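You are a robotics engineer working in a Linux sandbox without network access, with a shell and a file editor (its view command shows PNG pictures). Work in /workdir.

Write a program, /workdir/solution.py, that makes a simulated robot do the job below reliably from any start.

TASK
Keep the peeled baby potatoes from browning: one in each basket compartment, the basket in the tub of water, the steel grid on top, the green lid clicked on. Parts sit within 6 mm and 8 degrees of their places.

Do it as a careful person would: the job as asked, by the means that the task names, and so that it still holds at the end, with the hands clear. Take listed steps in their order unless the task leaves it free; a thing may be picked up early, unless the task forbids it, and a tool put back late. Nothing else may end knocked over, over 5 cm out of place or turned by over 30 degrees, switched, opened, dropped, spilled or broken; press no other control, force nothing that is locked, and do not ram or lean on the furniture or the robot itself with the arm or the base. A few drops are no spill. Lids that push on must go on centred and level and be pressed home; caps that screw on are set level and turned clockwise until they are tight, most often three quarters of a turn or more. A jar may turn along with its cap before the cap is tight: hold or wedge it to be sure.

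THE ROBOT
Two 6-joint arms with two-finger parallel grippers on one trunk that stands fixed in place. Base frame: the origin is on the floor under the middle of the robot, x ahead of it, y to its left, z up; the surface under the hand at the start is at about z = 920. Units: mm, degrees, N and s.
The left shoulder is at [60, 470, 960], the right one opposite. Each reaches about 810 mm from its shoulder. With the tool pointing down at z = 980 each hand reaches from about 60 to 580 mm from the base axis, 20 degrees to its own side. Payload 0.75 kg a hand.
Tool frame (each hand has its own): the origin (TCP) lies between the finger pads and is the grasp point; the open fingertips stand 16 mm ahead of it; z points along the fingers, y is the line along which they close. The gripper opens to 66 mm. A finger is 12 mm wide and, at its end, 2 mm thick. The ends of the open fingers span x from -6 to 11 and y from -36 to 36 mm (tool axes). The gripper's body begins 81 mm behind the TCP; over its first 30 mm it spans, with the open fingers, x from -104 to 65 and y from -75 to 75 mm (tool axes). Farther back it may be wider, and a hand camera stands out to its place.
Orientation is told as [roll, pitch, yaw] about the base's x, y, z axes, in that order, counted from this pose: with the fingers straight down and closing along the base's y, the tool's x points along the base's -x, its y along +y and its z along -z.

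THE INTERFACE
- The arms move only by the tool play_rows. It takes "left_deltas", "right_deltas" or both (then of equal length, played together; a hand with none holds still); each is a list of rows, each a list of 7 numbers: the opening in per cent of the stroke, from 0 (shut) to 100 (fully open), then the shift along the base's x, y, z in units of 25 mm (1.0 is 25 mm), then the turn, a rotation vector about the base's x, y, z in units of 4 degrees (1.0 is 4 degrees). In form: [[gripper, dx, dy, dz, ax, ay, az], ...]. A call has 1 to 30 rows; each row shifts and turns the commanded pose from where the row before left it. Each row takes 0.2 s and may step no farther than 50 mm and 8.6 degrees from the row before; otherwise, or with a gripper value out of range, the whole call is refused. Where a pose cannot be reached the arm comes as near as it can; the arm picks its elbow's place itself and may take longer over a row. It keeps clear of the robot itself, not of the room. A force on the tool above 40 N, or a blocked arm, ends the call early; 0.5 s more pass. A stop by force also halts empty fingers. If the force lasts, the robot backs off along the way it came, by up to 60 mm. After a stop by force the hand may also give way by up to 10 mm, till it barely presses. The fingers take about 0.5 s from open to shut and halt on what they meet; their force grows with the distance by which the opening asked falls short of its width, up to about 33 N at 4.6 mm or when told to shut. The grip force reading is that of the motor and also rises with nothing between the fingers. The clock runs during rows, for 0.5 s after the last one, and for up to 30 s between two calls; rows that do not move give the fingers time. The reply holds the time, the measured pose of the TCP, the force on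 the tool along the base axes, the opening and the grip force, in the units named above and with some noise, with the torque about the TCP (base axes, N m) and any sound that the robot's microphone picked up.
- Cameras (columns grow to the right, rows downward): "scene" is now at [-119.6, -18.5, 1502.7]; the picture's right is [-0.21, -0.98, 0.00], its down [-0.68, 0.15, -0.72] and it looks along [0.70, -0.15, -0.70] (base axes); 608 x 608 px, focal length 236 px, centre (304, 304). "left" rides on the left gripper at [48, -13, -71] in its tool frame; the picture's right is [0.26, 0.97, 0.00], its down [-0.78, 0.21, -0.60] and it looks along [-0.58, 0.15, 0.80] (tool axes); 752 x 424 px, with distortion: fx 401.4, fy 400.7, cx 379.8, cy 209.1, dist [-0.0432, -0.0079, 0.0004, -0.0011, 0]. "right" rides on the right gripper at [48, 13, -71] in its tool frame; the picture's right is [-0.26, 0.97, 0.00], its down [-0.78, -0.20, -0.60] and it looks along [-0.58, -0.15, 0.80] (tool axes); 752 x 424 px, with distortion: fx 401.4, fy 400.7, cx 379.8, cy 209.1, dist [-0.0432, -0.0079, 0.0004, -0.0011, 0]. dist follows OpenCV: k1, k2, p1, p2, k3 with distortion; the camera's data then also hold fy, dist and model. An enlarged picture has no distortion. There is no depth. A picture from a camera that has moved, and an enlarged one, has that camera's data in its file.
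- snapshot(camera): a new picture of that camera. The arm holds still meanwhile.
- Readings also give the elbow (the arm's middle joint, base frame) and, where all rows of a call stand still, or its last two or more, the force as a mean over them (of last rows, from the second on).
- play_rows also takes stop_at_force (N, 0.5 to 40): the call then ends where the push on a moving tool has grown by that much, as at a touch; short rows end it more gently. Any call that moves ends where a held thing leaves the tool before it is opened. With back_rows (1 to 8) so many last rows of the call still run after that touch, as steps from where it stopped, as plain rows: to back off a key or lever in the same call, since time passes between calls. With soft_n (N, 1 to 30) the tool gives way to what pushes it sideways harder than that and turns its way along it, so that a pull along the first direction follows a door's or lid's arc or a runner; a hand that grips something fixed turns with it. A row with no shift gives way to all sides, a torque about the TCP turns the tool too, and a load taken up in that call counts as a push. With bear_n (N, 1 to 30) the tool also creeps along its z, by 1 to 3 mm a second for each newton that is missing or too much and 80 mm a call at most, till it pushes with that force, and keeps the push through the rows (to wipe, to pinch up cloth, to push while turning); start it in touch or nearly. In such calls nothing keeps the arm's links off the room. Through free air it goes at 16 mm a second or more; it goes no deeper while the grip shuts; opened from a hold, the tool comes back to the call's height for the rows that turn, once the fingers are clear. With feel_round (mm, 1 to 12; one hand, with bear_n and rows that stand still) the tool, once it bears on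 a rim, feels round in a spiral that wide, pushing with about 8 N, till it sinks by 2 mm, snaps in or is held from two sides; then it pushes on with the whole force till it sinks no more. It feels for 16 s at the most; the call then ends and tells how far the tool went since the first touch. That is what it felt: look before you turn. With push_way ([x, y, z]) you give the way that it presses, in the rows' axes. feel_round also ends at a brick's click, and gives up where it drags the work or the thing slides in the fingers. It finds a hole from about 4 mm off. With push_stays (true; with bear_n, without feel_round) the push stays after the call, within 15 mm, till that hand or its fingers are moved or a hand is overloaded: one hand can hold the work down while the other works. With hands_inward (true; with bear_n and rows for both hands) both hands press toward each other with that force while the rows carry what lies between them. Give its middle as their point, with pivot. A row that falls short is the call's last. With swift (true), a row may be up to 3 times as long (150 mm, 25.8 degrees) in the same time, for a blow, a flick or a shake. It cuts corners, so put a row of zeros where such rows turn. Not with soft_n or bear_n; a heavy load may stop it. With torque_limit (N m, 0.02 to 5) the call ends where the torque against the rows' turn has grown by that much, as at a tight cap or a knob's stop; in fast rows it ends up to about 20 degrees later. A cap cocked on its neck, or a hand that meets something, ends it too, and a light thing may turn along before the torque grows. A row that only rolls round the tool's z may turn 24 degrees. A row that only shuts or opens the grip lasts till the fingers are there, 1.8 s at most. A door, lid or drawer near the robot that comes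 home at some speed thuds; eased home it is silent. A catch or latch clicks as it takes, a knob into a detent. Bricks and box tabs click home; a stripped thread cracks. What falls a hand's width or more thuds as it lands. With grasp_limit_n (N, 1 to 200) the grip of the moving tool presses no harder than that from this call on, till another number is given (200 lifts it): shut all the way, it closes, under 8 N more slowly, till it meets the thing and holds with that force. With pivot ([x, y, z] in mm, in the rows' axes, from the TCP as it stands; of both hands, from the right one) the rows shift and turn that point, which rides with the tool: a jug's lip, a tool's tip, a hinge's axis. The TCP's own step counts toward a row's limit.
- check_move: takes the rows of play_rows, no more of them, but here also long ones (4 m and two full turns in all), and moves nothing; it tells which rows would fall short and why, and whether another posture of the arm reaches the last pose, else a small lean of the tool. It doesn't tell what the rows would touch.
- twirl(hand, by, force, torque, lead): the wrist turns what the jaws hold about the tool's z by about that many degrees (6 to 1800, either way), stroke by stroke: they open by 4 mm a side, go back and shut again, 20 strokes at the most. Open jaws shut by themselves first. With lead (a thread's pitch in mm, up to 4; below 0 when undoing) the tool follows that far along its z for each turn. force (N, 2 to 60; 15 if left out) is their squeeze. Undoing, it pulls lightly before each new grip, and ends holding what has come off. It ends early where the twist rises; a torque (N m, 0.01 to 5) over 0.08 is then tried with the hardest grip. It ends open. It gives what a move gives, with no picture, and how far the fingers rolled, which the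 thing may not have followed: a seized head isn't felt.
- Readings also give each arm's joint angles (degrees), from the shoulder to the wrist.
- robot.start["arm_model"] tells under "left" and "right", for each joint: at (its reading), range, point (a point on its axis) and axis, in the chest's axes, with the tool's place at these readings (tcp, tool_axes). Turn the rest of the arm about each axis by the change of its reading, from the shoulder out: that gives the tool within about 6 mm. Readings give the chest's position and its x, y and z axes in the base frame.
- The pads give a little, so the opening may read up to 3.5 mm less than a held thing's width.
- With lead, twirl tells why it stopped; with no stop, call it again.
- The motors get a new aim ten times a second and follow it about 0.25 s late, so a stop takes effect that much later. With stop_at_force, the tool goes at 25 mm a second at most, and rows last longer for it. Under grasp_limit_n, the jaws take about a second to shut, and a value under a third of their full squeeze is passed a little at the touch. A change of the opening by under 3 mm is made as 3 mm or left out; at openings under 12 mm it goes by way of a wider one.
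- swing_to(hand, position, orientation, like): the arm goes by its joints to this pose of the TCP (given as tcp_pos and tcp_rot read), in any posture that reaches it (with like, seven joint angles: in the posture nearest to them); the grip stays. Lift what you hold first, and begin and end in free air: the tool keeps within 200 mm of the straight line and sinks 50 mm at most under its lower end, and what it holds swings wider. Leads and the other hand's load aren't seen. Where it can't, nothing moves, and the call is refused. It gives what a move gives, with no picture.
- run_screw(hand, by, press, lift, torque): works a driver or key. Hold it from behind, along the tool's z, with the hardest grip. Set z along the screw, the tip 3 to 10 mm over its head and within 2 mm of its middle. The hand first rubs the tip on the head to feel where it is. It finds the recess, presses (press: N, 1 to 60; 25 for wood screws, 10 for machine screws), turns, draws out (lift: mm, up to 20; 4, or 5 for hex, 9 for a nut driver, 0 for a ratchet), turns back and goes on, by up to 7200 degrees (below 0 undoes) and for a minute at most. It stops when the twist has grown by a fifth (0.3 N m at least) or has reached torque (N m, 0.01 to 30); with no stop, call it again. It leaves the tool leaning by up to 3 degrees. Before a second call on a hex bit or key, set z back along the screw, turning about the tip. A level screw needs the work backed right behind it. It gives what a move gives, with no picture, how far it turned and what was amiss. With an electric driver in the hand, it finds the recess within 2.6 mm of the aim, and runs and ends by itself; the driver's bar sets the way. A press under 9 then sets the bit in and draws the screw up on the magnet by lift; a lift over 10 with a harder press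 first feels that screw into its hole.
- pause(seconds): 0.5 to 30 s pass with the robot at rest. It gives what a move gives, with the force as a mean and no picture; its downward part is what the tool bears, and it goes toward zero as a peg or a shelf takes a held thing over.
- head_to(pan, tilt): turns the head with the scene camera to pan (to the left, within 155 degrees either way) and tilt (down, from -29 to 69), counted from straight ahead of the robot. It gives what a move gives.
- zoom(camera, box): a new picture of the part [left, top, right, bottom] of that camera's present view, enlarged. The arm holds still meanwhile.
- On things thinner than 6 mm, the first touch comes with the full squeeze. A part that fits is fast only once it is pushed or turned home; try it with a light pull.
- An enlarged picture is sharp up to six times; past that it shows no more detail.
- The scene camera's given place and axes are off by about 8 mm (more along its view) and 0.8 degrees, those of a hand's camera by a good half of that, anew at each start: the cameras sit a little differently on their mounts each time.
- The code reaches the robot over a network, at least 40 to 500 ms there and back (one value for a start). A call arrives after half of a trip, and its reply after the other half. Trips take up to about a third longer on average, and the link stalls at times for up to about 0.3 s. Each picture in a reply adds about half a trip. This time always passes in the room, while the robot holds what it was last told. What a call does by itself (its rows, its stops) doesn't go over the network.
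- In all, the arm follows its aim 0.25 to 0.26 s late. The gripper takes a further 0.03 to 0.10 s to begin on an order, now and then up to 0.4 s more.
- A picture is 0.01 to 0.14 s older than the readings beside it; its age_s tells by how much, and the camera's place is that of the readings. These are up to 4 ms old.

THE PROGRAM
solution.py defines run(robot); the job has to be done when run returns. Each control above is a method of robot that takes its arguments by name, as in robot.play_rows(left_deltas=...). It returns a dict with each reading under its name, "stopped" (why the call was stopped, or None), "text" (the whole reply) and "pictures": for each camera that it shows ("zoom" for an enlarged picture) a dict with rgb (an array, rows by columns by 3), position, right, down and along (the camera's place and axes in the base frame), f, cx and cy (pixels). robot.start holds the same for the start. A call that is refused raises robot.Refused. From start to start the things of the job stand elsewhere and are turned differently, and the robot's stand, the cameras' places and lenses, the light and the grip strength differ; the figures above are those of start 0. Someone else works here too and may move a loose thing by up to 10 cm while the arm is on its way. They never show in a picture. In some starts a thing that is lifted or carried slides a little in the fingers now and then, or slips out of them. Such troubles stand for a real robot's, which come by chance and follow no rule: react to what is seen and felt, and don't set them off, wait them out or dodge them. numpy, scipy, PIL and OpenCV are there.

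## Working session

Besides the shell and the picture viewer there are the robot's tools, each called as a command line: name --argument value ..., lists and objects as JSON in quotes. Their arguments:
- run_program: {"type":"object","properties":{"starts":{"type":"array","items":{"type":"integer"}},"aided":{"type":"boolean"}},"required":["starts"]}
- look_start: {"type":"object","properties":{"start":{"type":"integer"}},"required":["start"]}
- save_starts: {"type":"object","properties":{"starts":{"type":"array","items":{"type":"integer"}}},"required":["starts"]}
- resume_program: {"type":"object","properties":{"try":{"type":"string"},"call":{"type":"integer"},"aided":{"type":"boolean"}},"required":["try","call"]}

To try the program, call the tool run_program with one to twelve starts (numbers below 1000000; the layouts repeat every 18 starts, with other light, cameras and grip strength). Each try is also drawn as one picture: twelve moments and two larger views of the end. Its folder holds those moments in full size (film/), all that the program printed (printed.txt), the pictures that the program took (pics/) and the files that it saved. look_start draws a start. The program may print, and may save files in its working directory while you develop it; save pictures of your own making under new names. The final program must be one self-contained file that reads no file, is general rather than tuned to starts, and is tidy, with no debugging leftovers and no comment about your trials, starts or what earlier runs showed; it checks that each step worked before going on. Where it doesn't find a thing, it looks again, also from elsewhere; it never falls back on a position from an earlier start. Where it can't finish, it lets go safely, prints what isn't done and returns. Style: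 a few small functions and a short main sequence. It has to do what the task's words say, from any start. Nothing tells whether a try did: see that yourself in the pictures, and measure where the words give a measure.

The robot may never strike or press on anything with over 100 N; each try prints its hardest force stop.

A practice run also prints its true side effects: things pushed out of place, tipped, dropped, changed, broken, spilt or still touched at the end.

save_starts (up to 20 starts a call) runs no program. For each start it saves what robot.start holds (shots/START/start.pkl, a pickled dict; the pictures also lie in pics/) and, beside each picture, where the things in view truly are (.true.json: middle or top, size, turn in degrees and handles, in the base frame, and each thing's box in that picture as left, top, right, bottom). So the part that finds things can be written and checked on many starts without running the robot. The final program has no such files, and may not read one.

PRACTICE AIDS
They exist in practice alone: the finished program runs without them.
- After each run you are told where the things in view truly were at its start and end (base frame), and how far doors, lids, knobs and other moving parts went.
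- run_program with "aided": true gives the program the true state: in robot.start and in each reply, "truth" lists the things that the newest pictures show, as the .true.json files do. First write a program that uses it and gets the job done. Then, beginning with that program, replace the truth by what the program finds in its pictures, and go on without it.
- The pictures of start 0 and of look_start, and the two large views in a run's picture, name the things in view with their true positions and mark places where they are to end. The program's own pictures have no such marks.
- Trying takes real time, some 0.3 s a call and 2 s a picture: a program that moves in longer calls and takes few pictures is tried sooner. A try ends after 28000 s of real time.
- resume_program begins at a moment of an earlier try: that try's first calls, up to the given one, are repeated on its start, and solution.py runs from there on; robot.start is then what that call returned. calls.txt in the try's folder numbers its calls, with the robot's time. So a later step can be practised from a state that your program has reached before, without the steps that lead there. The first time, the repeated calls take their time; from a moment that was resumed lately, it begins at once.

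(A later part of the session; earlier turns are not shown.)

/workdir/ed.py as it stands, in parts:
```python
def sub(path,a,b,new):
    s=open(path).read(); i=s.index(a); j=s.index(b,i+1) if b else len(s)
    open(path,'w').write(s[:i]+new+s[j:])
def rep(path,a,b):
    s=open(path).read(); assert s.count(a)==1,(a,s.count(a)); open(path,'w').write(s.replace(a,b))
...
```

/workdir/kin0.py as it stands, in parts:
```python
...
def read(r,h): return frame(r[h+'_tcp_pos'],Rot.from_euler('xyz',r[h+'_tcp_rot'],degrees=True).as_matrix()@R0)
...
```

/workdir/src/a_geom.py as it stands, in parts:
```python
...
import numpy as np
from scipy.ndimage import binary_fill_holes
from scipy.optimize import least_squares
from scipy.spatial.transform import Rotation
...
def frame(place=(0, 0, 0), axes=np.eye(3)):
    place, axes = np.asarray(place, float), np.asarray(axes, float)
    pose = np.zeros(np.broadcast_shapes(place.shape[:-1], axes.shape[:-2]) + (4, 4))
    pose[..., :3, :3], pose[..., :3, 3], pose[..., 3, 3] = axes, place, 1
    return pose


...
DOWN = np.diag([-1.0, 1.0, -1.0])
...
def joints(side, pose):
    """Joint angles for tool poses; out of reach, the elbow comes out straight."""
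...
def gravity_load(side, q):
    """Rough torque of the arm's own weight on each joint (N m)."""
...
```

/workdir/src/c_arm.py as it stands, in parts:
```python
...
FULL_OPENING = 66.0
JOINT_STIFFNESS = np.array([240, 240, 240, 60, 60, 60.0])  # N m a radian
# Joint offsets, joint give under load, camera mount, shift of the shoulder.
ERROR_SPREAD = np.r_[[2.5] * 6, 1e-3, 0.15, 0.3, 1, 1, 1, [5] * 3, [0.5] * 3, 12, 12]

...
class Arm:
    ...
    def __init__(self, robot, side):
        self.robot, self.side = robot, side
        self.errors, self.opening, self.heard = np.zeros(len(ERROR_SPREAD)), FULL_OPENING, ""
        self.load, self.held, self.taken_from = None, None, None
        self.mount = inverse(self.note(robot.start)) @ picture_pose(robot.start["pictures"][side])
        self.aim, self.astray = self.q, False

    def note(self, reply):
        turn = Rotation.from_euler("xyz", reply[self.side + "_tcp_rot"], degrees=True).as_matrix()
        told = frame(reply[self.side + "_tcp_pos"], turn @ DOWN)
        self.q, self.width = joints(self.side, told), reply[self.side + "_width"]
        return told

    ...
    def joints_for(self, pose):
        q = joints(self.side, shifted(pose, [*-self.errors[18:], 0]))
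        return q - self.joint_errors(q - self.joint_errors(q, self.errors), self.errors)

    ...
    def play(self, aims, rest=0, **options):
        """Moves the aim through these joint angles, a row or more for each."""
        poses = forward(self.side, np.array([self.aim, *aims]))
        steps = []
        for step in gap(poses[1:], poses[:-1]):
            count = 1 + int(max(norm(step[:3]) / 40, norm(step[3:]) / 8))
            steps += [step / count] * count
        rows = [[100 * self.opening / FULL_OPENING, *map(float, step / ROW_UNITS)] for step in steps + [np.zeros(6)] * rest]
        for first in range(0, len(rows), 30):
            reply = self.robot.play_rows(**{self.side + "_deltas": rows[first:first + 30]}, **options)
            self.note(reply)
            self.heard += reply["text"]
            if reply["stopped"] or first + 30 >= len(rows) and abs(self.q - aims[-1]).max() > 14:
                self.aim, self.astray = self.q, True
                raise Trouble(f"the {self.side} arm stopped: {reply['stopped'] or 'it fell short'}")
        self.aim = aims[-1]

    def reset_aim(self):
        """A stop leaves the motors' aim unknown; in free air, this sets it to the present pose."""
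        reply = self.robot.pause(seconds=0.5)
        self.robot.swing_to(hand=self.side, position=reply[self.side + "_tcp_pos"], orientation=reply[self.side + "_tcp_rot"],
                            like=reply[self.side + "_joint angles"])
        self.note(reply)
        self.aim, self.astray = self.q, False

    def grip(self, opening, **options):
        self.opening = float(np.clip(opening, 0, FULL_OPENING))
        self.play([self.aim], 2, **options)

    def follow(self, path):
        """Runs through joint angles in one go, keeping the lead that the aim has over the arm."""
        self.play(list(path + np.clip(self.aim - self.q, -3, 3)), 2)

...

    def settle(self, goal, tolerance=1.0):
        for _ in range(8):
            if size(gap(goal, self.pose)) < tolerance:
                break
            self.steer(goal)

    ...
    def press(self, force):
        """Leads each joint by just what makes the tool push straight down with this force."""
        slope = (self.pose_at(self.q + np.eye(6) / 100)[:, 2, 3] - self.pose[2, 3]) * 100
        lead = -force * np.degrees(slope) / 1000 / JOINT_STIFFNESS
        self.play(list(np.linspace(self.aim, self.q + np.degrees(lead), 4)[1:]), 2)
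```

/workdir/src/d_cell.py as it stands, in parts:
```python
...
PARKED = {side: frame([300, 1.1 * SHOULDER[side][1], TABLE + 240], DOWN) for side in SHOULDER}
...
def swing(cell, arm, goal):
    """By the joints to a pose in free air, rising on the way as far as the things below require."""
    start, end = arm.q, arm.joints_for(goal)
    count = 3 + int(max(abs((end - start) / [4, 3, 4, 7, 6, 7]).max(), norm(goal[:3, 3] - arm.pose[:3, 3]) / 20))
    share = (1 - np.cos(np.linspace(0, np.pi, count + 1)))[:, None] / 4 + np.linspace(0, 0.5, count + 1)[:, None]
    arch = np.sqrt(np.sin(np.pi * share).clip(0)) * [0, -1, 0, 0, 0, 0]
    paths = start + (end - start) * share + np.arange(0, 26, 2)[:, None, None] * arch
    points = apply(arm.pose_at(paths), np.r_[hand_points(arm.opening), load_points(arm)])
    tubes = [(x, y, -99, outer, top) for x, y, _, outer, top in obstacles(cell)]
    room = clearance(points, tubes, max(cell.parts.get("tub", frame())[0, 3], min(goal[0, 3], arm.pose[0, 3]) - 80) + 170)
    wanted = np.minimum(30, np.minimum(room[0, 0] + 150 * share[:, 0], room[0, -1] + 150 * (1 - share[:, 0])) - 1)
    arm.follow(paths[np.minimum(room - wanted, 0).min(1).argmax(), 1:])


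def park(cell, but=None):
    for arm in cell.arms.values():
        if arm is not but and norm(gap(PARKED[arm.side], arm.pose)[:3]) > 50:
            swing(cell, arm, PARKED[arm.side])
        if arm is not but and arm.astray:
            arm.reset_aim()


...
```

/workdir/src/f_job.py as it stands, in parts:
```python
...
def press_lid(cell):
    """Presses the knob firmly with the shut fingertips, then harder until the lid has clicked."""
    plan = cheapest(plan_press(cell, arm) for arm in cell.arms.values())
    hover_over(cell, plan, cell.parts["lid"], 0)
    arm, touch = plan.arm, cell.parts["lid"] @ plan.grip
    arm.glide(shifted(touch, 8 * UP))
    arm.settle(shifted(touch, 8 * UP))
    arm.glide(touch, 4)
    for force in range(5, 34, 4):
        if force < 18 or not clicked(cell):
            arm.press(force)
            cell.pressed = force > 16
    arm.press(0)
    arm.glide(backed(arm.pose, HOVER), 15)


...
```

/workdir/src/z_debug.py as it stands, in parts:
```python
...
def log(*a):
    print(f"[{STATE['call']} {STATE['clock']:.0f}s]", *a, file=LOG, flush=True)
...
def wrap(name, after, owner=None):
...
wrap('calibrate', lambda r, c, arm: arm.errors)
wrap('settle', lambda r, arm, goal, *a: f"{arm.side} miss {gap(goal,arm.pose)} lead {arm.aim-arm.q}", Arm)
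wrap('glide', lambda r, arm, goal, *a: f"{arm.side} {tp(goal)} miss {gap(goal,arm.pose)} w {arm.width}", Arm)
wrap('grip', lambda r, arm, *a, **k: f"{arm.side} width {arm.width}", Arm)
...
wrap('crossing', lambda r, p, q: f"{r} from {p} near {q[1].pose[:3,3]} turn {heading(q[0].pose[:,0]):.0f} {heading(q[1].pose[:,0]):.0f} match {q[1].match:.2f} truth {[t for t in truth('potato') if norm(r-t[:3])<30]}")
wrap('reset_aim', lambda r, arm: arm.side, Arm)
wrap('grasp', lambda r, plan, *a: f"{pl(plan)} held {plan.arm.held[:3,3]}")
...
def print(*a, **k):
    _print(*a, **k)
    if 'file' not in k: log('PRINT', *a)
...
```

```bash
cd /workdir; sed -n '/^\[476 /,/^\[555 /p' runs/011_start77/log.txt | cut -c1-220 | grep -v "settle.*(0 calls"; echo; sed -n '/^\[293 /,/^\[376 /p' runs/011_start76/log.txt | cut -c1-220 | grep -v "settle.*(0 calls"
```

```text
[476 639s] grip right width 12.8 (1 calls 2.0s)
[476 639s] grasp cost 9.6 right [-4.6 -1.7 77.4] lean 55 to 20 x 20 open 44 end [440.8  11.7 926. ] tilt 0.0 yaw 20 held [-61.3  -0.3  48.4] (7 calls 7.0s)
[480 644s] glide right [ 353.3  157.8 1111.9] lean 55 to 55 x 55 miss [-0.4  1.1 -2.5 -0.2  0.1  0.2] w 12.8 (4 calls 8.7s)
[481 646s] glide right [ 365.3  136.5 1111.9] lean 55 to 53 x 53 miss [ 0.5 -7.6 20.5  1.4 -1.  -0.1] w 10.8 (1 calls 2.2s)
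[483 649s] glide right [ 377.3  115.2 1111.9] lean 55 to 51 x 51 miss [-10.    6.3  -1.4   0.1   0.7   0.6] w 10.8 (2 calls 5.9s)
[484 650s] glide right [ 389.3   93.9 1111.9] lean 55 to 49 x 49 miss [ 1.5 -1.1 -0.6 -0.1  0.1 -0.2] w 10.8 (1 calls 3.0s)
[485 652s] glide right [ 401.3   72.6 1111.9] lean 55 to 47 x 47 miss [-0.   0.  -1.7  0.1  0.2 -0.1] w 10.8 (1 calls 3.4s)
[486 653s] glide right [ 413.3   51.3 1111.9] lean 55 to 45 x 45 miss [ 0.8 -0.  -0.3  0.  -0.1  0.2] w 10.8 (1 calls 3.2s)
[487 654s] glide right [ 425.4   30.  1111.9] lean 55 to 42 x 42 miss [ 0.3  0.6 -0.6 -0.2 -0.1 -0.1] w 10.8 (1 calls 2.1s)
[488 656s] glide right [ 437.4    8.8 1111.9] lean 55 to 40 x 40 miss [-0.8  0.  -1.6  0.  -0.   0.2] w 10.8 (1 calls 2.1s)
[489 656s] sight rim match 0.58 [440.4  11.9 919.9] tilt 0.1 yaw -0 off [-0.4  0.2 -0.   0.   0.1  0. ] sd [3.1 1.3 2.4 0.6 1.2] truth [] (0 calls 0.0s)
[489 656s] look_again tub moved 0.9 [439.9  11.8 920. ] tilt 0.1 yaw -0 (1 calls 1.6s)
[497 664s] settle right miss [ 0.2  0.6 -5.2 -0.4  0.3  0. ] lead [ 0.2 -0.7 -0.9 -0.7 -0.2  0.5] (8 calls 13.1s)
[498 664s] sight basket match 0.36 [ 442.1   16.5 1038.6] tilt 9.0 yaw 22 off [ 1.1  4.9 -0.6  6.2 -5.8  2. ] sd [1.1 0.5 0.9 0.3 0.3] truth [(443, 10, 1080, 9)] (0 calls 0.1s)
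[503 669s] settle right miss [ 0.2  0.1  0.4  0.2  0.1 -0.2] lead [-0.1 -0.4 -1.6 -0.3  0.2  0.1] (5 calls 7.1s)
[504 669s] sight basket match 0.28 [ 442.2   11.8 1033.1] tilt 0.4 yaw 21 off [ 1.5  0.5 -0.4 -0.  -0.3 -0. ] sd [1.6 0.6 1.5 0.4 0.3] truth [(446, 10, 1076, 0)] (0 calls 0.1s)
[512 677s] settle right miss [-0.3 -0.8  3.   0.2 -0.3 -0.2] lead [ 0.1 -2.3 -0.4 -0.4 -0.5  0.5] (8 calls 10.3s)
[513 677s] sight basket match 0.29 [ 440.8   12.  1031. ] tilt 0.3 yaw 21 off [ 0.1 -0.2  0.1 -0.1 -0.1 -0. ] sd [1.5 0.6 1.3 0.4 0.3] truth [(445, 10, 1074, 0)] (0 calls 0.1s)
[513 677s] line_up miss [-0.  -0.4  3.   0.2 -0.2 -0.1] (24 calls 34.7s)
[514 678s] glide right [ 443.1   12.  1102.4] lean 46 to 38 x 39 miss [-0.6 -1.2  2.8  0.5 -0.2 -0.1] w 10.8 (1 calls 1.6s)
[522 686s] settle right miss [ 0.5 -0.  -4.1 -0.2  0.4 -0.3] lead [ 0.1 -1.7 -1.  -0.1 -0.2  0.2] (8 calls 14.1s)
[534 698s] glide right [ 443.1   12.  1005.4] lean 46 to 38 x 39 miss [-0.9 -0.2 -6.5 -0.9  0.5  0.4] w 9.9 (12 calls 21.6s)
[542 706s] settle right miss [-1.5 -0.5 -6.3 -0.5  0.5 -0.4] lead [0.5 1.8 1.5 0.1 1.1 1. ] (8 calls 26.1s)
[543 707s] grip right width 23.8 (1 calls 4.0s)
[548 713s] glide right [ 405.4  -17.6 1034. ] lean 44 to 37 x 39 miss [ 1.9 -1.1  0.9 -0.1 -0.2  0. ] w 23.8 (5 calls 20.3s)
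[550 723s] swing right [ 300. -517. 1160.] lean 0 to 0 x 180 q [ -9. -19.  89.  -3. 109.  -8.] miss [ 2.2  1.  -4.7  0.5  1.2 -0.5] (2 calls 10.2s)
[551 723s] sight rim match 0.57 [428.8   0.2 920. ] tilt 0.2 yaw -0 off [-11.1 -11.6   0.    0.   -0.3  -0. ] sd [2.5 0.6 1.9 0.3 0.3] truth [] (0 calls 0.0s)
[551 723s] look_again tub moved 16.0 [428.8   0.2 920. ] tilt 0.2 yaw -0 (1 calls 3.2s)
[552 723s] find_post 0.5604674091913358 [424.8  -1.1 926. ] tilt 0.0 yaw -0 tub [428.8   0.2 920. ] truth [(429, -3, 969, 0)] [] (2 calls 5.1s)
[553 723s] sight rim match 0.58 [429.    0.3 919.9] tilt 0.3 yaw -0 off [ 0.2  0.  -0.1  0.  -0.   0. ] sd [2.8 0.6 2.1 0.3 0.4] truth [] (0 calls 0.0s)
[553 723s] look_again tub moved 0.1 [428.7   0.2 920.1] tilt 0.2 yaw -0 (1 calls 1.9s)
[554 723s] find_post 0.561928608789262 [424.7  -1.1 926. ] tilt 0.0 yaw -0 tub [428.7   0.2 920.1] truth [(429, -3, 969, 0)] [] (2 calls 3.9s)
[554 723s] hub_is_on False (0 calls 0.0s)
[555 723s] sight grid match 0.83 [508.2 183.  921. ] tilt 0.1 yaw 0 off [ 0.9  0.1  0.8 -0.1  0.1  0. ] sd [1.4 0.6 1.3 0.3 0.3] truth [(515, 181, 934, 0)] (0 calls 0.0s)

[293 527s] sight rim match 0.61 [498.9 -40.2 920.1] tilt 0.1 yaw 0 off [ 0.1  0.1 -0.  -0.   0.  -0. ] sd [2.6 0.6 1.8 0.3 0.3] truth [] (0 calls 0.0s)
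[293 527s] look_again tub moved 0.2 [498.9 -40.2 920.1] tilt 0.1 yaw 0 (1 calls 1.6s)
[293 527s] plan_step cost 3.8 right [-0.  -4.9 77.4] lean 55 to 90 x 90 open 44 end [498.9 -40.2 926. ] tilt 0.0 yaw -13 (0 calls 0.1s)
[295 539s] swing right [ 400.2   52.2 1042.6] lean 55 to 77 x 77 q [ 52.  23.  78.  34.  34. 136.] miss [14.3 -0.7 14.5  3.3 -0.3  0.2] (2 calls 7.5s)
[297 542s] settle right miss [ 2.1 -1.9  1.1  0.3 -0.1  0.1] lead [-0.7  0.2 -0.2  4.3 -0.4 -4.3] (2 calls 2.4s)
[298 542s] sight basket match 0.27 [413.4 108.6 928. ] tilt 0.2 yaw -13 off [-0.3 -0.1  0.2 -0.1  0.2 -0.1] sd [0.5 0.6 0.6 0.3 0.3] truth [(410, 109, 971, 0)] (0 calls 0.1s)
[304 550s] glide right [ 412.4  104.1 1005.5] lean 55 to 77 x 77 miss [-1.  -0.6 -0.2 -0.1  0.2  0.1] w 43.4 (6 calls 8.1s)
[305 552s] grip right width 12.5 (1 calls 2.6s)
[305 552s] grasp cost 3.8 right [-0.  -4.9 77.4] lean 55 to 90 x 90 open 44 end [498.9 -40.2 926. ] tilt 0.0 yaw -13 held [-61.5  -0.2  47.4] (7 calls 10.7s)
[309 559s] glide right [ 412.8  105.2 1111.7] lean 55 to 77 x 77 miss [ 2.7  0.5 -7.2 -0.5  0.4 -0.4] w 12.5 (4 calls 9.3s)
[310 560s] glide right [ 425.    83.9 1111.7] lean 55 to 77 x 77 miss [-6.8 -2.9 12.6  0.7 -0.3  0.1] w 12.5 (1 calls 2.3s)
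[311 562s] glide right [ 437.2   62.6 1111.7] lean 55 to 77 x 77 miss [ 1.9 -1.1  0.   0.2 -0.2  0.1] w 12.5 (1 calls 3.0s)
[312 564s] glide right [ 449.3   41.3 1111.7] lean 55 to 77 x 77 miss [-0.   0.3 -0.9 -0.2 -0.   0.3] w 12.5 (1 calls 2.8s)
[313 565s] glide right [ 461.5   20.1 1111.7] lean 55 to 77 x 77 miss [-1.4 -0.2 -1.  -0.3  0.6  0.3] w 12.5 (1 calls 3.3s)
[314 567s] glide right [ 473.7   -1.2 1111.7] lean 55 to 77 x 77 miss [ 0.1  1.  -1.3 -0.5  0.2  0.1] w 12.5 (1 calls 2.6s)
[315 569s] glide right [ 485.9  -22.5 1111.7] lean 55 to 77 x 77 miss [-0.3 -0.3 -0.7  0.1  0.1 -0.1] w 12.5 (1 calls 3.7s)
[316 570s] glide right [ 498.1  -43.8 1111.7] lean 55 to 77 x 77 miss [-0.3  0.2 -1.4 -0.1  0.  -0.2] w 12.5 (1 calls 2.4s)
[317 570s] sight rim match 0.59 [498.6 -40.1 920. ] tilt 0.0 yaw 0 off [-0.3  0.  -0.1  0.   0.1  0. ] sd [2.8 1.  2.  0.4 0.9] truth [] (0 calls 0.1s)
[317 570s] look_again tub moved 0.6 [498.4 -40.1 919.9] tilt 0.1 yaw 0 (1 calls 1.6s)
[325 581s] settle right miss [ 2.3 -1.1 -5.  -0.7  0.4 -0.4] lead [-0.5 -0.2 -0.5  2.7 -0.3 -2.1] (8 calls 17.8s)
[326 581s] sight basket match 0.30 [ 498.2  -37.4 1039.3] tilt 1.2 yaw -13 off [ 1.1  0.8  0.2  0.5 -0.1 -0. ] sd [1.3 0.5 1.  0.3 0.2] truth [(494, -38, 1082, 1)] (0 calls 0.1s)
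[326 581s] line_up miss [ 0.7 -2.7 -5.2 -1.1  0.5 -0.4] (9 calls 19.2s)
[328 584s] glide right [ 497.1  -43.9 1100.5] lean 55 to 77 x 77 miss [-0.4  0.3 -2.6 -0.2  0.2  0.1] w 12.5 (2 calls 5.3s)
[336 595s] settle right miss [-0.4 -0.   1.7  0.3 -0.1  0. ] lead [-0.2 -0.7 -0.3  3.  -0.6 -2.6] (8 calls 17.3s)
[347 609s] glide right [ 497.1  -43.9 1003.5] lean 55 to 77 x 77 miss [-0.3  0.1 -1.2  0.2  0.  -0. ] w 12.5 (11 calls 32.7s)
[348 610s] grip right width 26.5 (1 calls 3.6s)
[353 618s] glide right [ 484.6  -95.4 1040.3] lean 55 to 77 x 77 miss [-1.   1.5 -0.7 -0.1 -0.2  0.1] w 26.5 (5 calls 16.8s)
[354 624s] swing right [ 300. -517. 1160.] lean 0 to 0 x 180 q [-12. -20.  90.   4. 110. -13.] miss [ 0.2 -7.3 -4.9 -3.5  0.8 -3. ] (1 calls 4.8s)
[355 624s] sight rim match 0.49 [491.1 -50.3 920. ] tilt 0.0 yaw 0 off [ -7.3 -10.2   0.   -0.   -0.1   0. ] sd [3.7 0.6 2.6 0.3 0.4] truth [] (0 calls 0.0s)
[355 624s] look_again tub moved 12.6 [491.1 -50.3 920. ] tilt 0.0 yaw 0 (1 calls 1.9s)
[356 624s] find_post 0.6011789857250093 [491.4 -52.6 926. ] tilt 0.0 yaw -5 tub [491.1 -50.3 920. ] truth [(487, -52, 969, 0)] [] (2 calls 4.1s)
[357 624s] sight rim match 0.53 [491.1 -50.4 920. ] tilt 0.1 yaw 0 off [ 0.  -0.1 -0.   0.  -0.1  0. ] sd [3.1 0.6 2.2 0.3 0.4] truth [] (0 calls 0.0s)
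[357 624s] look_again tub moved 0.1 [491.1 -50.4 920. ] tilt 0.1 yaw 0 (1 calls 1.7s)
[358 624s] find_post 0.6279148974940485 [491.4 -52.5 926. ] tilt 0.0 yaw -5 tub [491.1 -50.4 920. ] truth [(487, -52, 969, 0)] [] (2 calls 3.1s)
[358 624s] hub_is_on False (0 calls 0.0s)
[359 624s] sight grid match 0.85 [565.2 139.9 920.5] tilt 0.1 yaw -0 off [-0.6 -0.1  0.5 -0.   0.1 -0. ] sd [1.5 0.5 1.3 0.2 0.3] truth [(563, 140, 934, 0)] (0 calls 0.1s)
[359 624s] look_again grid moved 0.1 [565.7 140.  920.2] tilt 0.0 yaw -0 (1 calls 1.5s)
[359 624s] plan_step cost 3.4 left [-2.7  3.3 23.2] lean 45 to -50 x -50 open 56 end [491.4 -52.5 975.6] tilt 0.0 yaw -15 (0 calls 0.1s)
[360 634s] swing left [533.4 178.4 989.4] lean 45 to -50 x -50 q [ -25.   16.   93.  -31.   35. -132.] miss [ 0.  -6.4  1.1 -1.2 -1.1  0.4] (1 calls 5.6s)
[361 635s] settle left miss [-0.7 -2.5  1.  -0.1 -0.4 -0.2] lead [-0.1 -0.6  1.  -1.4 -1.9  1.1] (1 calls 1.3s)
[362 635s] sight grid none (0 calls 0.0s)
[362 635s] PRINT Starting the step anew: the grid is not where it was.
[363 637s] grip left width 66.0 (1 calls 1.2s)
[368 645s] glide left [ 504.9  216.1 1034.2] lean 45 to -50 x -50 miss [0.1 0.8 0.4 0.  0.2 0.3] w 66.0 (5 calls 6.0s)
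[368 645s] let_go left (6 calls 7.2s)
[368 645s] let_go right (0 calls 0.0s)
[369 651s] swing left [ 300.  517. 1160.] lean 0 to 0 x 180 q [ 10. -20.  92.  -1. 107.  14.] miss [-0.9  6.1  2.4  0.7  1.7  1.1] (1 calls 4.7s)
[370 651s] sight rim match 0.52 [491.2 -50.4 920. ] tilt 0.1 yaw 0 off [ 0.1  0.  -0.   0.  -0.  -0. ] sd [3.3 0.6 2.3 0.3 0.4] truth [] (0 calls 0.0s)
[370 651s] look_again tub moved 0.1 [491.1 -50.4 920. ] tilt 0.1 yaw 0 (1 calls 1.4s)
[371 651s] find_post 0.6145737953411062 [491.4 -52.5 926. ] tilt 0.0 yaw -5 tub [491.1 -50.4 920. ] truth [(487, -52, 969, 0)] [] (2 calls 3.2s)
[371 651s] hub_is_on False (0 calls 0.0s)
[372 651s] sight grid none (0 calls 0.1s)
[375 651s] sight grid match 0.81 [611.1 182.3 920.3] tilt 0.1 yaw -0 off [ 1.1  0.3  0.3 -0.   0.1 -0. ] sd [1.6 0.6 1.4 0.2 0.2] truth [(609, 182, 934, 0)] (0 calls 0.1s)
[375 651s] look_again grid moved 62.4 [611.4 182.4 920.1] tilt 0.0 yaw -0 (4 calls 7.6s)
[375 651s] plan_step cost 3.5 left [-2.7  3.3 23.2] lean 45 to -50 x -50 open 56 end [491.4 -52.5 975.6] tilt 0.0 yaw -15 (0 calls 0.1s)
[376 662s] swing left [579.2 220.9 989.3] lean 45 to -50 x -50 q [ -18.   21.   85.  -34.   41. -125.] miss [-0.5 -8.3 -4.  -1.1 -0.7  0.2] (1 calls 4.5s)
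```

```bash
cd /workdir; sed -n '/^\[334 /,/^\[363 /p' runs/011_start83/log.txt | cut -c1-220 | grep -v "settle.*(0 calls"; echo; grep -B14 -A14 "plan_drop none" runs/011_start73/log.txt | cut -c1-220 | grep -v "settle.*(0 calls"
```

```text
[334 534s] sight grid match 0.82 [499.4 -66.6 920.3] tilt 0.1 yaw 0 off [-0.2  0.   0.2 -0.   0.   0. ] sd [1.4 0.4 1.3 0.3 0.3] truth [(505, -58, 934, 0)] (0 calls 0.0s)
[334 534s] look_again grid moved 0.0 [499.6 -66.6 920.1] tilt 0.1 yaw 0 (1 calls 2.1s)
[334 534s] plan_step cost 1.8 right [-1.9 -1.6 24.4] lean 25 to 40 x -140 open 56 end [ 439.1 -247.7  975.6] tilt 0.0 yaw 0 (0 calls 0.1s)
[335 542s] swing right [ 476.7  -86.  1003.4] lean 25 to 40 x -140 q [43. 27. 67. -1. 62.  1.] miss [ 5.6  4.1  3.9  0.5 -0.  -0.3] (1 calls 7.2s)
[336 544s] settle right miss [ 2.1 -0.3  0.3 -0.   0.  -0.5] lead [ 0.2  0.5 -1.3 -1.1  0.2  1.1] (1 calls 1.4s)
[337 544s] sight grid match 0.76 [499.1 -67.2 919.3] tilt 0.1 yaw 0 off [-0.5 -0.6 -0.8 -0.2 -0.1 -0. ] sd [0.5 0.4 0.5 0.3 0.3] truth [(505, -58, 934, 0)] (0 calls 0.1s)
[343 551s] glide right [497.1 -68.8 943.8] lean 25 to 40 x -140 miss [ 0.1  0.3 -0.2  0.1 -0.  -0. ] w 56.0 (6 calls 8.4s)
[344 552s] grip right width 25.2 (1 calls 2.3s)
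[344 552s] grasp cost 1.8 right [-1.9 -1.6 24.4] lean 25 to 40 x -140 open 56 end [ 439.1 -247.7  975.6] tilt 0.0 yaw 0 held [ 8.2  0.2 23.6] (7 calls 10.7s)
[346 555s] STOPPED stopped in row 4 (right hand): the held thing left the tool; the commanded pose is now the measured one
[346 555s] glide TROUBLE the right arm stopped: stopped in row 4 (right hand): the held thing left the tool; the commanded pose is now the measured one
[346 555s] PRINT Starting the step anew: the right arm stopped: stopped in row 4 (right hand): the held thing left the tool; the commanded pose is now the measured one.
[346 555s] let_go left (0 calls 0.0s)
[347 556s] grip right width 0.0 (1 calls 1.6s)
[348 558s] grip right width 14.0 (1 calls 2.8s)
[353 565s] glide right [ 477.7  -84.3 1040.6] lean 25 to 40 x -140 miss [ 0.5 -0.4  2.1  0.1 -0.3 -0. ] w 14.0 (5 calls 8.7s)
[353 565s] let_go right (7 calls 13.1s)
[354 572s] swing right [ 300. -517. 1160.] lean 0 to 0 x 180 q [ -9. -18.  87.   1. 109. -11.] miss [  1.4  -2.  -11.1   0.2   2.1  -0. ] (1 calls 6.0s)
[356 574s] reset_aim right (2 calls 2.2s)
[357 574s] sight rim match 0.60 [ 438.  -248.2  919.8] tilt 0.2 yaw 0 off [ 0.2 -0.  -0.1 -0.1  0.   0. ] sd [2.4 1.3 1.8 0.3 0.3] truth [] (0 calls 0.0s)
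[357 574s] look_again tub moved 0.1 [ 437.9 -248.1  919.9] tilt 0.2 yaw 0 (1 calls 1.5s)
[358 574s] find_post 0.5117569619066804 [ 439.  -247.8  926. ] tilt 0.0 yaw -22 tub [ 437.9 -248.1  919.9] truth [(446, -240, 969, 0)] [(445, -240, 970, 0)] (2 calls 3.2s)
[358 574s] hub_is_on False (0 calls 0.0s)
[359 574s] sight grid none (0 calls 0.1s)
[362 574s] sight grid match 0.87 [500.3 -65.2 920.5] tilt 0.1 yaw 0 off [ 1.3 -1.2  0.5  0.1  0.1 -0. ] sd [1.4 0.4 1.2 0.3 0.3] truth [(506, -57, 934, 0)] (0 calls 0.1s)
[362 574s] look_again grid moved 36.6 [500.7 -65.2 920.2] tilt 0.1 yaw 0 (4 calls 6.2s)
[362 574s] plan_step cost 1.7 right [-1.9 -1.6 24.4] lean 25 to 40 x -140 open 56 end [ 439.  -247.8  975.6] tilt 0.0 yaw 0 (0 calls 0.2s)
[363 584s] swing right [ 477.7  -84.5 1003.5] lean 25 to 40 x -140 q [43. 29. 64. -0. 63.  1.] miss [ 1.6  2.8 10.7  1.  -1.1 -0.1] (1 calls 11.2s)

[155 346s] swing left [ 300.  517. 1160.] lean 0 to 0 x 180 q [ 10. -18.  88.  -0. 112.  12.] miss [ 1.1  0.8 -9.7 -0.1  1.8 -0.2] (1 calls 6.0s)
[156 346s] sight basket match 0.40 [447.8 121.1 919.7] tilt 0.0 yaw 1 off [-3.1  2.3 -0.1 -0.1 -0.   0.4] sd [1.1 0.5 1.  0.2 0.2] truth [(450, 120, 963, 0)] (0 calls 0.1s)
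[156 346s] look_again basket moved 4.1 [447.5 121.1 919.9] tilt 0.0 yaw 1 (1 calls 1.8s)
[157 346s] free_compartments [2, 3] (2 calls 3.1s)
[159 346s] loose_potatoes ['[ 269.4 -281.2  941. ] 92 1.00'] (0 calls 0.7s)
[159 346s] plan_step cost 2.5 right [-3.3  0.6  7.3] lean 25 to -10 x 170 open 62 end None (0 calls 0.3s)
[160 354s] swing right [ 265.1 -311.8 1007.2] lean 25 to 82 x -98 q [ 17. -28. 130.  29.  68. -69.] miss [ 2.6  2.2 -1.9 -0.2 -0.7  0.1] (1 calls 4.5s)
[161 355s] settle right miss [ 1.9  0.5 -2.1 -0.3 -0.  -0.3] lead [ 1.   0.5 -0.3 -0.9 -0.9  0.8] (1 calls 1.3s)
[162 355s] crossing [ 272.  -282.   939.4] from [ 269.4 -281.2  941. ] near [ 273.2 -282.9  941. ] turn 92 96 match 1.00 truth [(278, -283, 936, 22)] (0 calls 0.0s)
[168 362s] glide right [ 271.5 -285.4  946.7] lean 25 to 82 x -98 miss [-0.6  0.  -0.7 -0.1 -0.2  0.5] w 61.2 (6 calls 6.6s)
[169 364s] grip right width 38.8 (1 calls 2.7s)
[169 364s] grasp cost 2.5 right [-3.3  0.6  7.3] lean 25 to -10 x 170 open 62 end None held [ 0.7 -0.1  5.5] (7 calls 9.2s)
[172 368s] glide right [ 271.7 -283.7  984.7] lean 25 to 82 x -98 miss [-0.4  0.3  0.5  0.1  0.1  0.1] w 38.8 (3 calls 5.5s)
[172 368s] plan_drop none (0 calls 0.0s)
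[172 368s] PRINT Starting the step anew: no compartment is in reach.
[172 368s] let_go left (0 calls 0.0s)
[173 370s] grip right width 38.8 (1 calls 1.6s)
[176 374s] glide right [ 272.3 -283.9 1057.3] lean 25 to 82 x -98 miss [ 0.3 -0.1  1.7 -0.1  0.2 -0.4] w 38.8 (3 calls 6.2s)
[177 376s] glide right [ 271.7 -283.7 1057.3] lean 25 to 82 x -98 miss [ 0.1  0.7 -1.8 -0.  -0.   0.5] w 38.8 (1 calls 2.0s)
[190 390s] glide right [ 271.6 -284.4  944.7] lean 25 to 82 x -99 miss [ 1.2 -1.3 -0.2 -0.2 -0.3 -0.1] w 38.8 (13 calls 18.2s)
[194 395s] settle right miss [ 0.6 -1.3  0.1  0.1  0.1 -0. ] lead [-0.2  0.5 -0.4 -1.1 -0.4  0.3] (4 calls 6.4s)
[195 396s] grip right width 52.8 (1 calls 1.5s)
[200 403s] glide right [ 268.5 -312.7 1003.5] lean 24 to 81 x -99 miss [ 0.3  0.1  0.2 -0.  -0.2 -0. ] w 52.8 (5 calls 6.4s)
[200 403s] let_go right (28 calls 42.3s)
[201 407s] swing right [ 300. -517. 1160.] lean 0 to 0 x 180 q [-13. -19.  89.   4. 107. -11.] miss [-0.4 -0.4 -4.6  0.8  1.4  0.3] (1 calls 4.1s)
[202 407s] sight basket match 0.40 [446.7 120.8 920.4] tilt 0.0 yaw 1 off [-0.7 -0.3  0.4 -0.  -0.  -0. ] sd [1.1 0.5 1.  0.2 0.2] truth [(450, 120, 963, 0)] (0 calls 0.2s)
[202 407s] look_again basket moved 0.6 [447.  120.8 920.1] tilt 0.0 yaw 1 (1 calls 2.4s)
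[203 407s] free_compartments [2, 3] (2 calls 4.0s)
```

```bash
cd /workdir; sed -n '/^\[273 /,/^\[345 /p' runs/011_start89/log.txt | grep -E "sight basket" | cut -c1-200; python3 - <<'E'
import re,glob,numpy as np
for name in ('basket','grid','lid','rim'):
  for r in sorted(glob.glob('runs/011_*')):
    L=open(r+'/log.txt').read().splitlines()
    m=[float(re.search(r'match ([\d.]+)',a).group(1)) for a,b in zip(L,L[1:]) if f'sight {name} match' in a and 'look_again' in b]
    if m: print(name,r[-2:],len(m),min(m),np.median(m),max(m),end=' | ')
  print()
E
ls runs/011_start89/pics | grep png | sed -n '55,75p' | tr '\n' ' '
```

```text
[275 450s] sight basket match 0.20 [422.3 283.1 966.7] tilt 1.3 yaw 1 off [ 0.8  7.4 18.5 -1.   0.2  0.3] sd [1.4 0.9 1.4 0.3 0.3] truth [(431, 271, 965, 1)] (0 calls 0.1s)
[316 586s] sight basket match 0.19 [421.6 282.8 967.1] tilt 1.3 yaw 1 off [-0.5 -0.2  0.3 -0.  -0.   0.1] sd [1.3 0.8 1.3 0.3 0.3] truth [(431, 271, 965, 1)] (0 calls 0.1s)
[321 593s] sight basket match 0.21 [424.3 283.8 966.9] tilt 1.5 yaw -19 off [ 2.4  0.9 -0.   0.9  2.   0.6] sd [0.6 0.5 0.9 0.3 0.3] truth [(431, 271, 965, 1)] (0 calls 0.1s)
[338 613s] sight basket match 0.20 [422.2 283.1 966.7] tilt 1.2 yaw -20 off [ 0.3  0.2 -0.2  0.1  0.  -0.2] sd [1.5 0.9 1.5 0.3 0.3] truth [(431, 271, 965, 1)] (0 calls 0.1s)
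[344 621s] sight basket match 0.20 [422.3 283.9 967. ] tilt 1.3 yaw -20 off [ 0.2  0.9  0.2  1.  -0.8 -0.6] sd [0.6 0.5 0.9 0.3 0.4] truth [(431, 271, 965, 1)] (0 calls 0.1s)
[364 644s] sight basket match 0.20 [421.7 282.8 967.1] tilt 1.3 yaw -20 off [-0.4 -0.2  0.3 -0.1 -0.   0.1] sd [1.5 0.9 1.5 0.3 0.3] truth [(431, 271, 965, 1)] (0 calls 0.1s)
[370 652s] sight basket match 0.20 [422.  283.9 966.9] tilt 1.6 yaw -20 off [ 0.3  1.1 -0.2  1.6 -1.1 -0.3] sd [0.6 0.5 0.9 0.3 0.4] truth [(431, 271, 965, 1)] (0 calls 0.1s)
[387 672s] sight basket match 0.20 [422.1 283.  966.8] tilt 1.2 yaw -20 off [ 0.5  0.3 -0.3  0.  -0.  -0.1] sd [1.5 0.9 1.5 0.3 0.3] truth [(431, 271, 965, 1)] (0 calls 0.2s)
[393 680s] sight basket match 0.20 [422.3 283.8 967. ] tilt 1.5 yaw -21 off [ 0.2  0.8  0.1  1.2 -1.1 -1.4] sd [0.6 0.5 1.  0.4 0.4] truth [(431, 271, 965, 1)] (0 calls 0.1s)
[412 703s] sight basket match 0.20 [422.3 283.2 966.6] tilt 1.2 yaw -20 off [ 0.2  0.2 -0.2 -0.  -0.1 -0. ] sd [1.5 0.9 1.5 0.3 0.3] truth [(431, 271, 965, 1)] (0 calls 0.1s)
[418 712s] sight basket match 0.20 [422.2 283.8 966.7] tilt 1.7 yaw -21 off [-0.1  0.7  0.   1.3 -1.2 -1.2] sd [0.7 0.6 1.1 0.3 0.4] truth [(431, 271, 965, 1)] (0 calls 0.1s)
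[435 732s] sight basket match 0.20 [421.8 282.9 967. ] tilt 1.3 yaw -20 off [-0.5 -0.2  0.3 -0.  -0.  -0.1] sd [1.5 0.9 1.5 0.3 0.3] truth [(431, 271, 965, 1)] (0 calls 0.1s)
[441 740s] sight basket match 0.20 [423.7 284.  967.1] tilt 1.0 yaw -19 off [2.  1.1 0.1 0.7 1.4 1.1] sd [0.6 0.5 0.9 0.3 0.4] truth [(431, 271, 965, 1)] (0 calls 0.1s)
[458 760s] sight basket match 0.20 [422.1 283.  966.9] tilt 1.2 yaw -20 off [ 0.3  0.1 -0.2  0.1  0.1  0.1] sd [1.5 0.9 1.5 0.3 0.3] truth [(431, 271, 965, 1)] (0 calls 0.1s)
[464 768s] sight basket match 0.20 [422.2 284.  967. ] tilt 1.6 yaw -21 off [ 0.2  1.   0.1  1.2 -1.1 -0.8] sd [0.6 0.5 1.  0.3 0.3] truth [(431, 271, 965, 1)] (0 calls 0.1s)
[484 791s] sight basket match 0.21 [422.3 283.2 966.6] tilt 1.2 yaw -20 off [ 0.3  0.2 -0.2 -0.  -0.1  0. ] sd [1.5 0.9 1.5 0.3 0.3] truth [(431, 271, 965, 1)] (0 calls 0.1s)
[490 798s] sight basket match 0.20 [424.  283.9 967. ] tilt 1.4 yaw -19 off [1.8 0.8 0.2 0.5 1.8 0.9] sd [0.7 0.5 1.  0.3 0.3] truth [(431, 271, 965, 1)] (0 calls 0.1s)
basket 72 13 0.33 0.39 0.4 | basket 73 15 0.34 0.4 0.41 | basket 74 13 0.31 0.38 0.39 | basket 76 14 0.34 0.37 0.41 | basket 77 19 0.29 0.4 0.43 | basket 78 12 0.32 0.365 0.42 | basket 80 13 0.35 0.39 0.45 | basket 83 14 0.29 0.375 0.41 | basket 84 13 0.32 0.37 0.42 | basket 86 6 0.3 0.365 0.38 | basket 87 13 0.34 0.38 0.41 | basket 89 22 0.19 0.38 0.44 | 
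grid 72 3 0.84 0.85 0.86 | grid 73 4 0.8 0.82 0.82 | grid 74 3 0.85 0.85 0.86 | grid 76 4 0.81 0.85 0.85 | grid 77 3 0.83 0.86 0.86 | grid 78 3 0.8 0.8 0.81 | grid 80 3 0.88 0.88 0.89 | grid 83 4 0.82 0.82 0.87 | grid 84 4 0.88 0.88 0.9 | grid 86 2 0.81 0.815 0.82 | grid 87 3 0.83 0.83 0.83 | grid 89 2 0.86 0.86 0.86 | 
lid 72 4 0.78 0.795 0.81 | lid 73 4 0.85 0.865 0.87 | lid 74 4 0.83 0.84 0.85 | lid 76 4 0.8 0.8200000000000001 0.84 | lid 77 4 0.83 0.865 0.9 | lid 78 4 0.81 0.82 0.82 | lid 80 4 0.84 0.86 0.89 | lid 83 4 0.78 0.81 0.84 | lid 84 4 0.83 0.84 0.85 | lid 86 1 0.87 0.87 0.87 | lid 87 4 0.84 0.845 0.85 | lid 89 1 0.88 0.88 0.88 | 
rim 72 12 0.44 0.565 0.67 | rim 73 12 0.52 0.66 0.78 | rim 74 12 0.44 0.56 0.64 | rim 76 13 0.41 0.53 0.63 | rim 77 24 0.36 0.665 0.7 | rim 78 11 0.5 0.66 0.78 | rim 80 12 0.43 0.56 0.66 | rim 83 13 0.42 0.6 0.62 | rim 84 13 0.48 0.57 0.65 | rim 86 1 0.54 0.54 0.54 | rim 87 12 0.54 0.615 0.7 | rim 89 20 0.66 0.68 0.69 | 
238_zoom.png 239_zoom.png 242_left.png 257_zoom.png 272_zoom.png 273_zoom.png 274_zoom.png 275_zoom.png 276_zoom.png 277_zoom.png 278_zoom.png 279_zoom.png 283_left.png 311_zoom.png 312_zoom.png 313_zoom.png 314_zoom.png 315_zoom.png 316_zoom.png 318_right.png 323_left.png 
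```

```bash
cd /workdir; cp -r src tmp/src_ctx4; cat ed.py; python3 - <<'E'
from ed import *
rep(A,"from scipy.ndimage import binary_fill_holes\n","")
rep(C,"""JOINT_STIFFNESS = np.array([240, 240, 240, 60, 60, 60.0])  # N m a radian
""","""JOINT_STIFFNESS = np.array([240, 240, 240, 60, 60, 60.0])  # N m a radian
SAG, FRICTION = 0.16, 0.1  # degrees by which a joint trails its aim, for each N m of load
""")
rep(C,"""        self.aim, self.astray = self.q, False

    def note""","""        self.aim, self.astray, self.trim, self.way = self.q, True, np.zeros(6), np.zeros(6)

    def note""")
rep(C,"""        self.q, self.width = joints(self.side, told), reply[self.side + "_width"]
""","""        self.q, self.width, self.posture = joints(self.side, told), reply[self.side + "_width"], reply[self.side + "_joint angles"]
""")
rep(C,"self.aim, self.astray = self.q, True\n","self.aim, self.astray, self.trim = self.q, True, np.zeros(6)\n")
sub(C,"    def reset_aim","    def grip",'''    def reset_aim(self, place):
        """The motors' aim is unknown at first and after a stop; this sets it to a place nearby, fingers down."""
        self.note(self.robot.swing_to(hand=self.side, position=place.tolist(), orientation=[0, 0, 0], like=self.posture))
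        self.aim, self.astray, self.trim = joints(self.side, frame(place, DOWN)), False, np.zeros(6)

''')
sub(C,"    def follow","    def settle",'''    def follow(self, path, rest):
        """Runs through joint angles, with the aim leading each joint by its sag and friction."""
        aims = []
        for last, q in zip([self.q, *path], path):
            self.way, load = np.where(abs(q - last) > 0.04, np.sign(q - last), self.way), gravity_load(self.side, q)
            aims.append(q + self.trim + FRICTION * abs(load) * self.way - SAG * load)
        self.play(aims, rest)

    def steer(self, goal, last_goal=None, rows=1):
        """One step toward a goal that also makes up for most of the present miss."""
        last = self.joints_for(goal if last_goal is None else last_goal)
        self.trim = np.clip(self.trim + 0.7 * (last - self.q), -6, 6)
        self.follow(np.linspace(self.q, self.joints_for(goal), rows + 1)[1:], 1)

''')
rep(D,"""    arm.follow(paths[np.minimum(room - wanted, 0).min(1).argmax(), 1:])
""","""    arm.trim = np.zeros(6)
    arm.follow(paths[np.minimum(room - wanted, 0).min(1).argmax(), 1:], 2)
""")
rep(D,"arm.reset_aim()","arm.reset_aim(PARKED[arm.side][:3, 3])")
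rep(J,"    arm.press(0)\n","")
rep(Z,"wrap('reset_aim', lambda r, arm: arm.side, Arm)","wrap('reset_aim', lambda r, arm, p: f'{arm.side} lead {arm.aim-arm.q}', Arm)")
rep(Z,"lead {arm.aim-arm.q}\", Arm)\nwrap('glide'","trim {arm.trim}\", Arm)\nwrap('glide'")
E
grep -n "def sight" -A12 src/b_vision.py
```

```text
def sub(path,a,b,new):
    s=open(path).read(); i=s.index(a); j=s.index(b,i+1) if b else len(s)
    open(path,'w').write(s[:i]+new+s[j:])
def rep(path,a,b):
    s=open(path).read(); assert s.count(a)==1,(a,s.count(a)); open(path,'w').write(s.replace(a,b))
A,B,C,D,P,J,G,Z=('src/'+n+'.py' for n in 'a_geom b_vision c_arm d_cell e_plan f_job g_main z_debug'.split())
185:def sight(view, name, guess, spread, reach=0, lifts=(0,)):
186-    """Fits a part at a guess and within reach of it; None if the picture does not bear it out."""
187-    shape = SHAPES[name]
188-    starts = [guess[:3, 3]]
189-    if reach:
190-        starts.append(likely_places(view, shape.bands, places_round(guess[:3, 3], reach, lifts), 1)[0][1])
191-    best = max((refine(view, name, frame(place, guess[:3, :3]), spread) for place in starts), key=lambda s: s.match)
192-    return best if best.match > shape.least_match else None
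193-
194-
195-def any_turn(sighting):
196-    """The basket's sighting, with the turn of its dividers found afresh."""
197-    turned = (nudge(sighting.pose, [0, 0, 0, 0, 0, turn]) for turn in range(-40, 50, 10))
```

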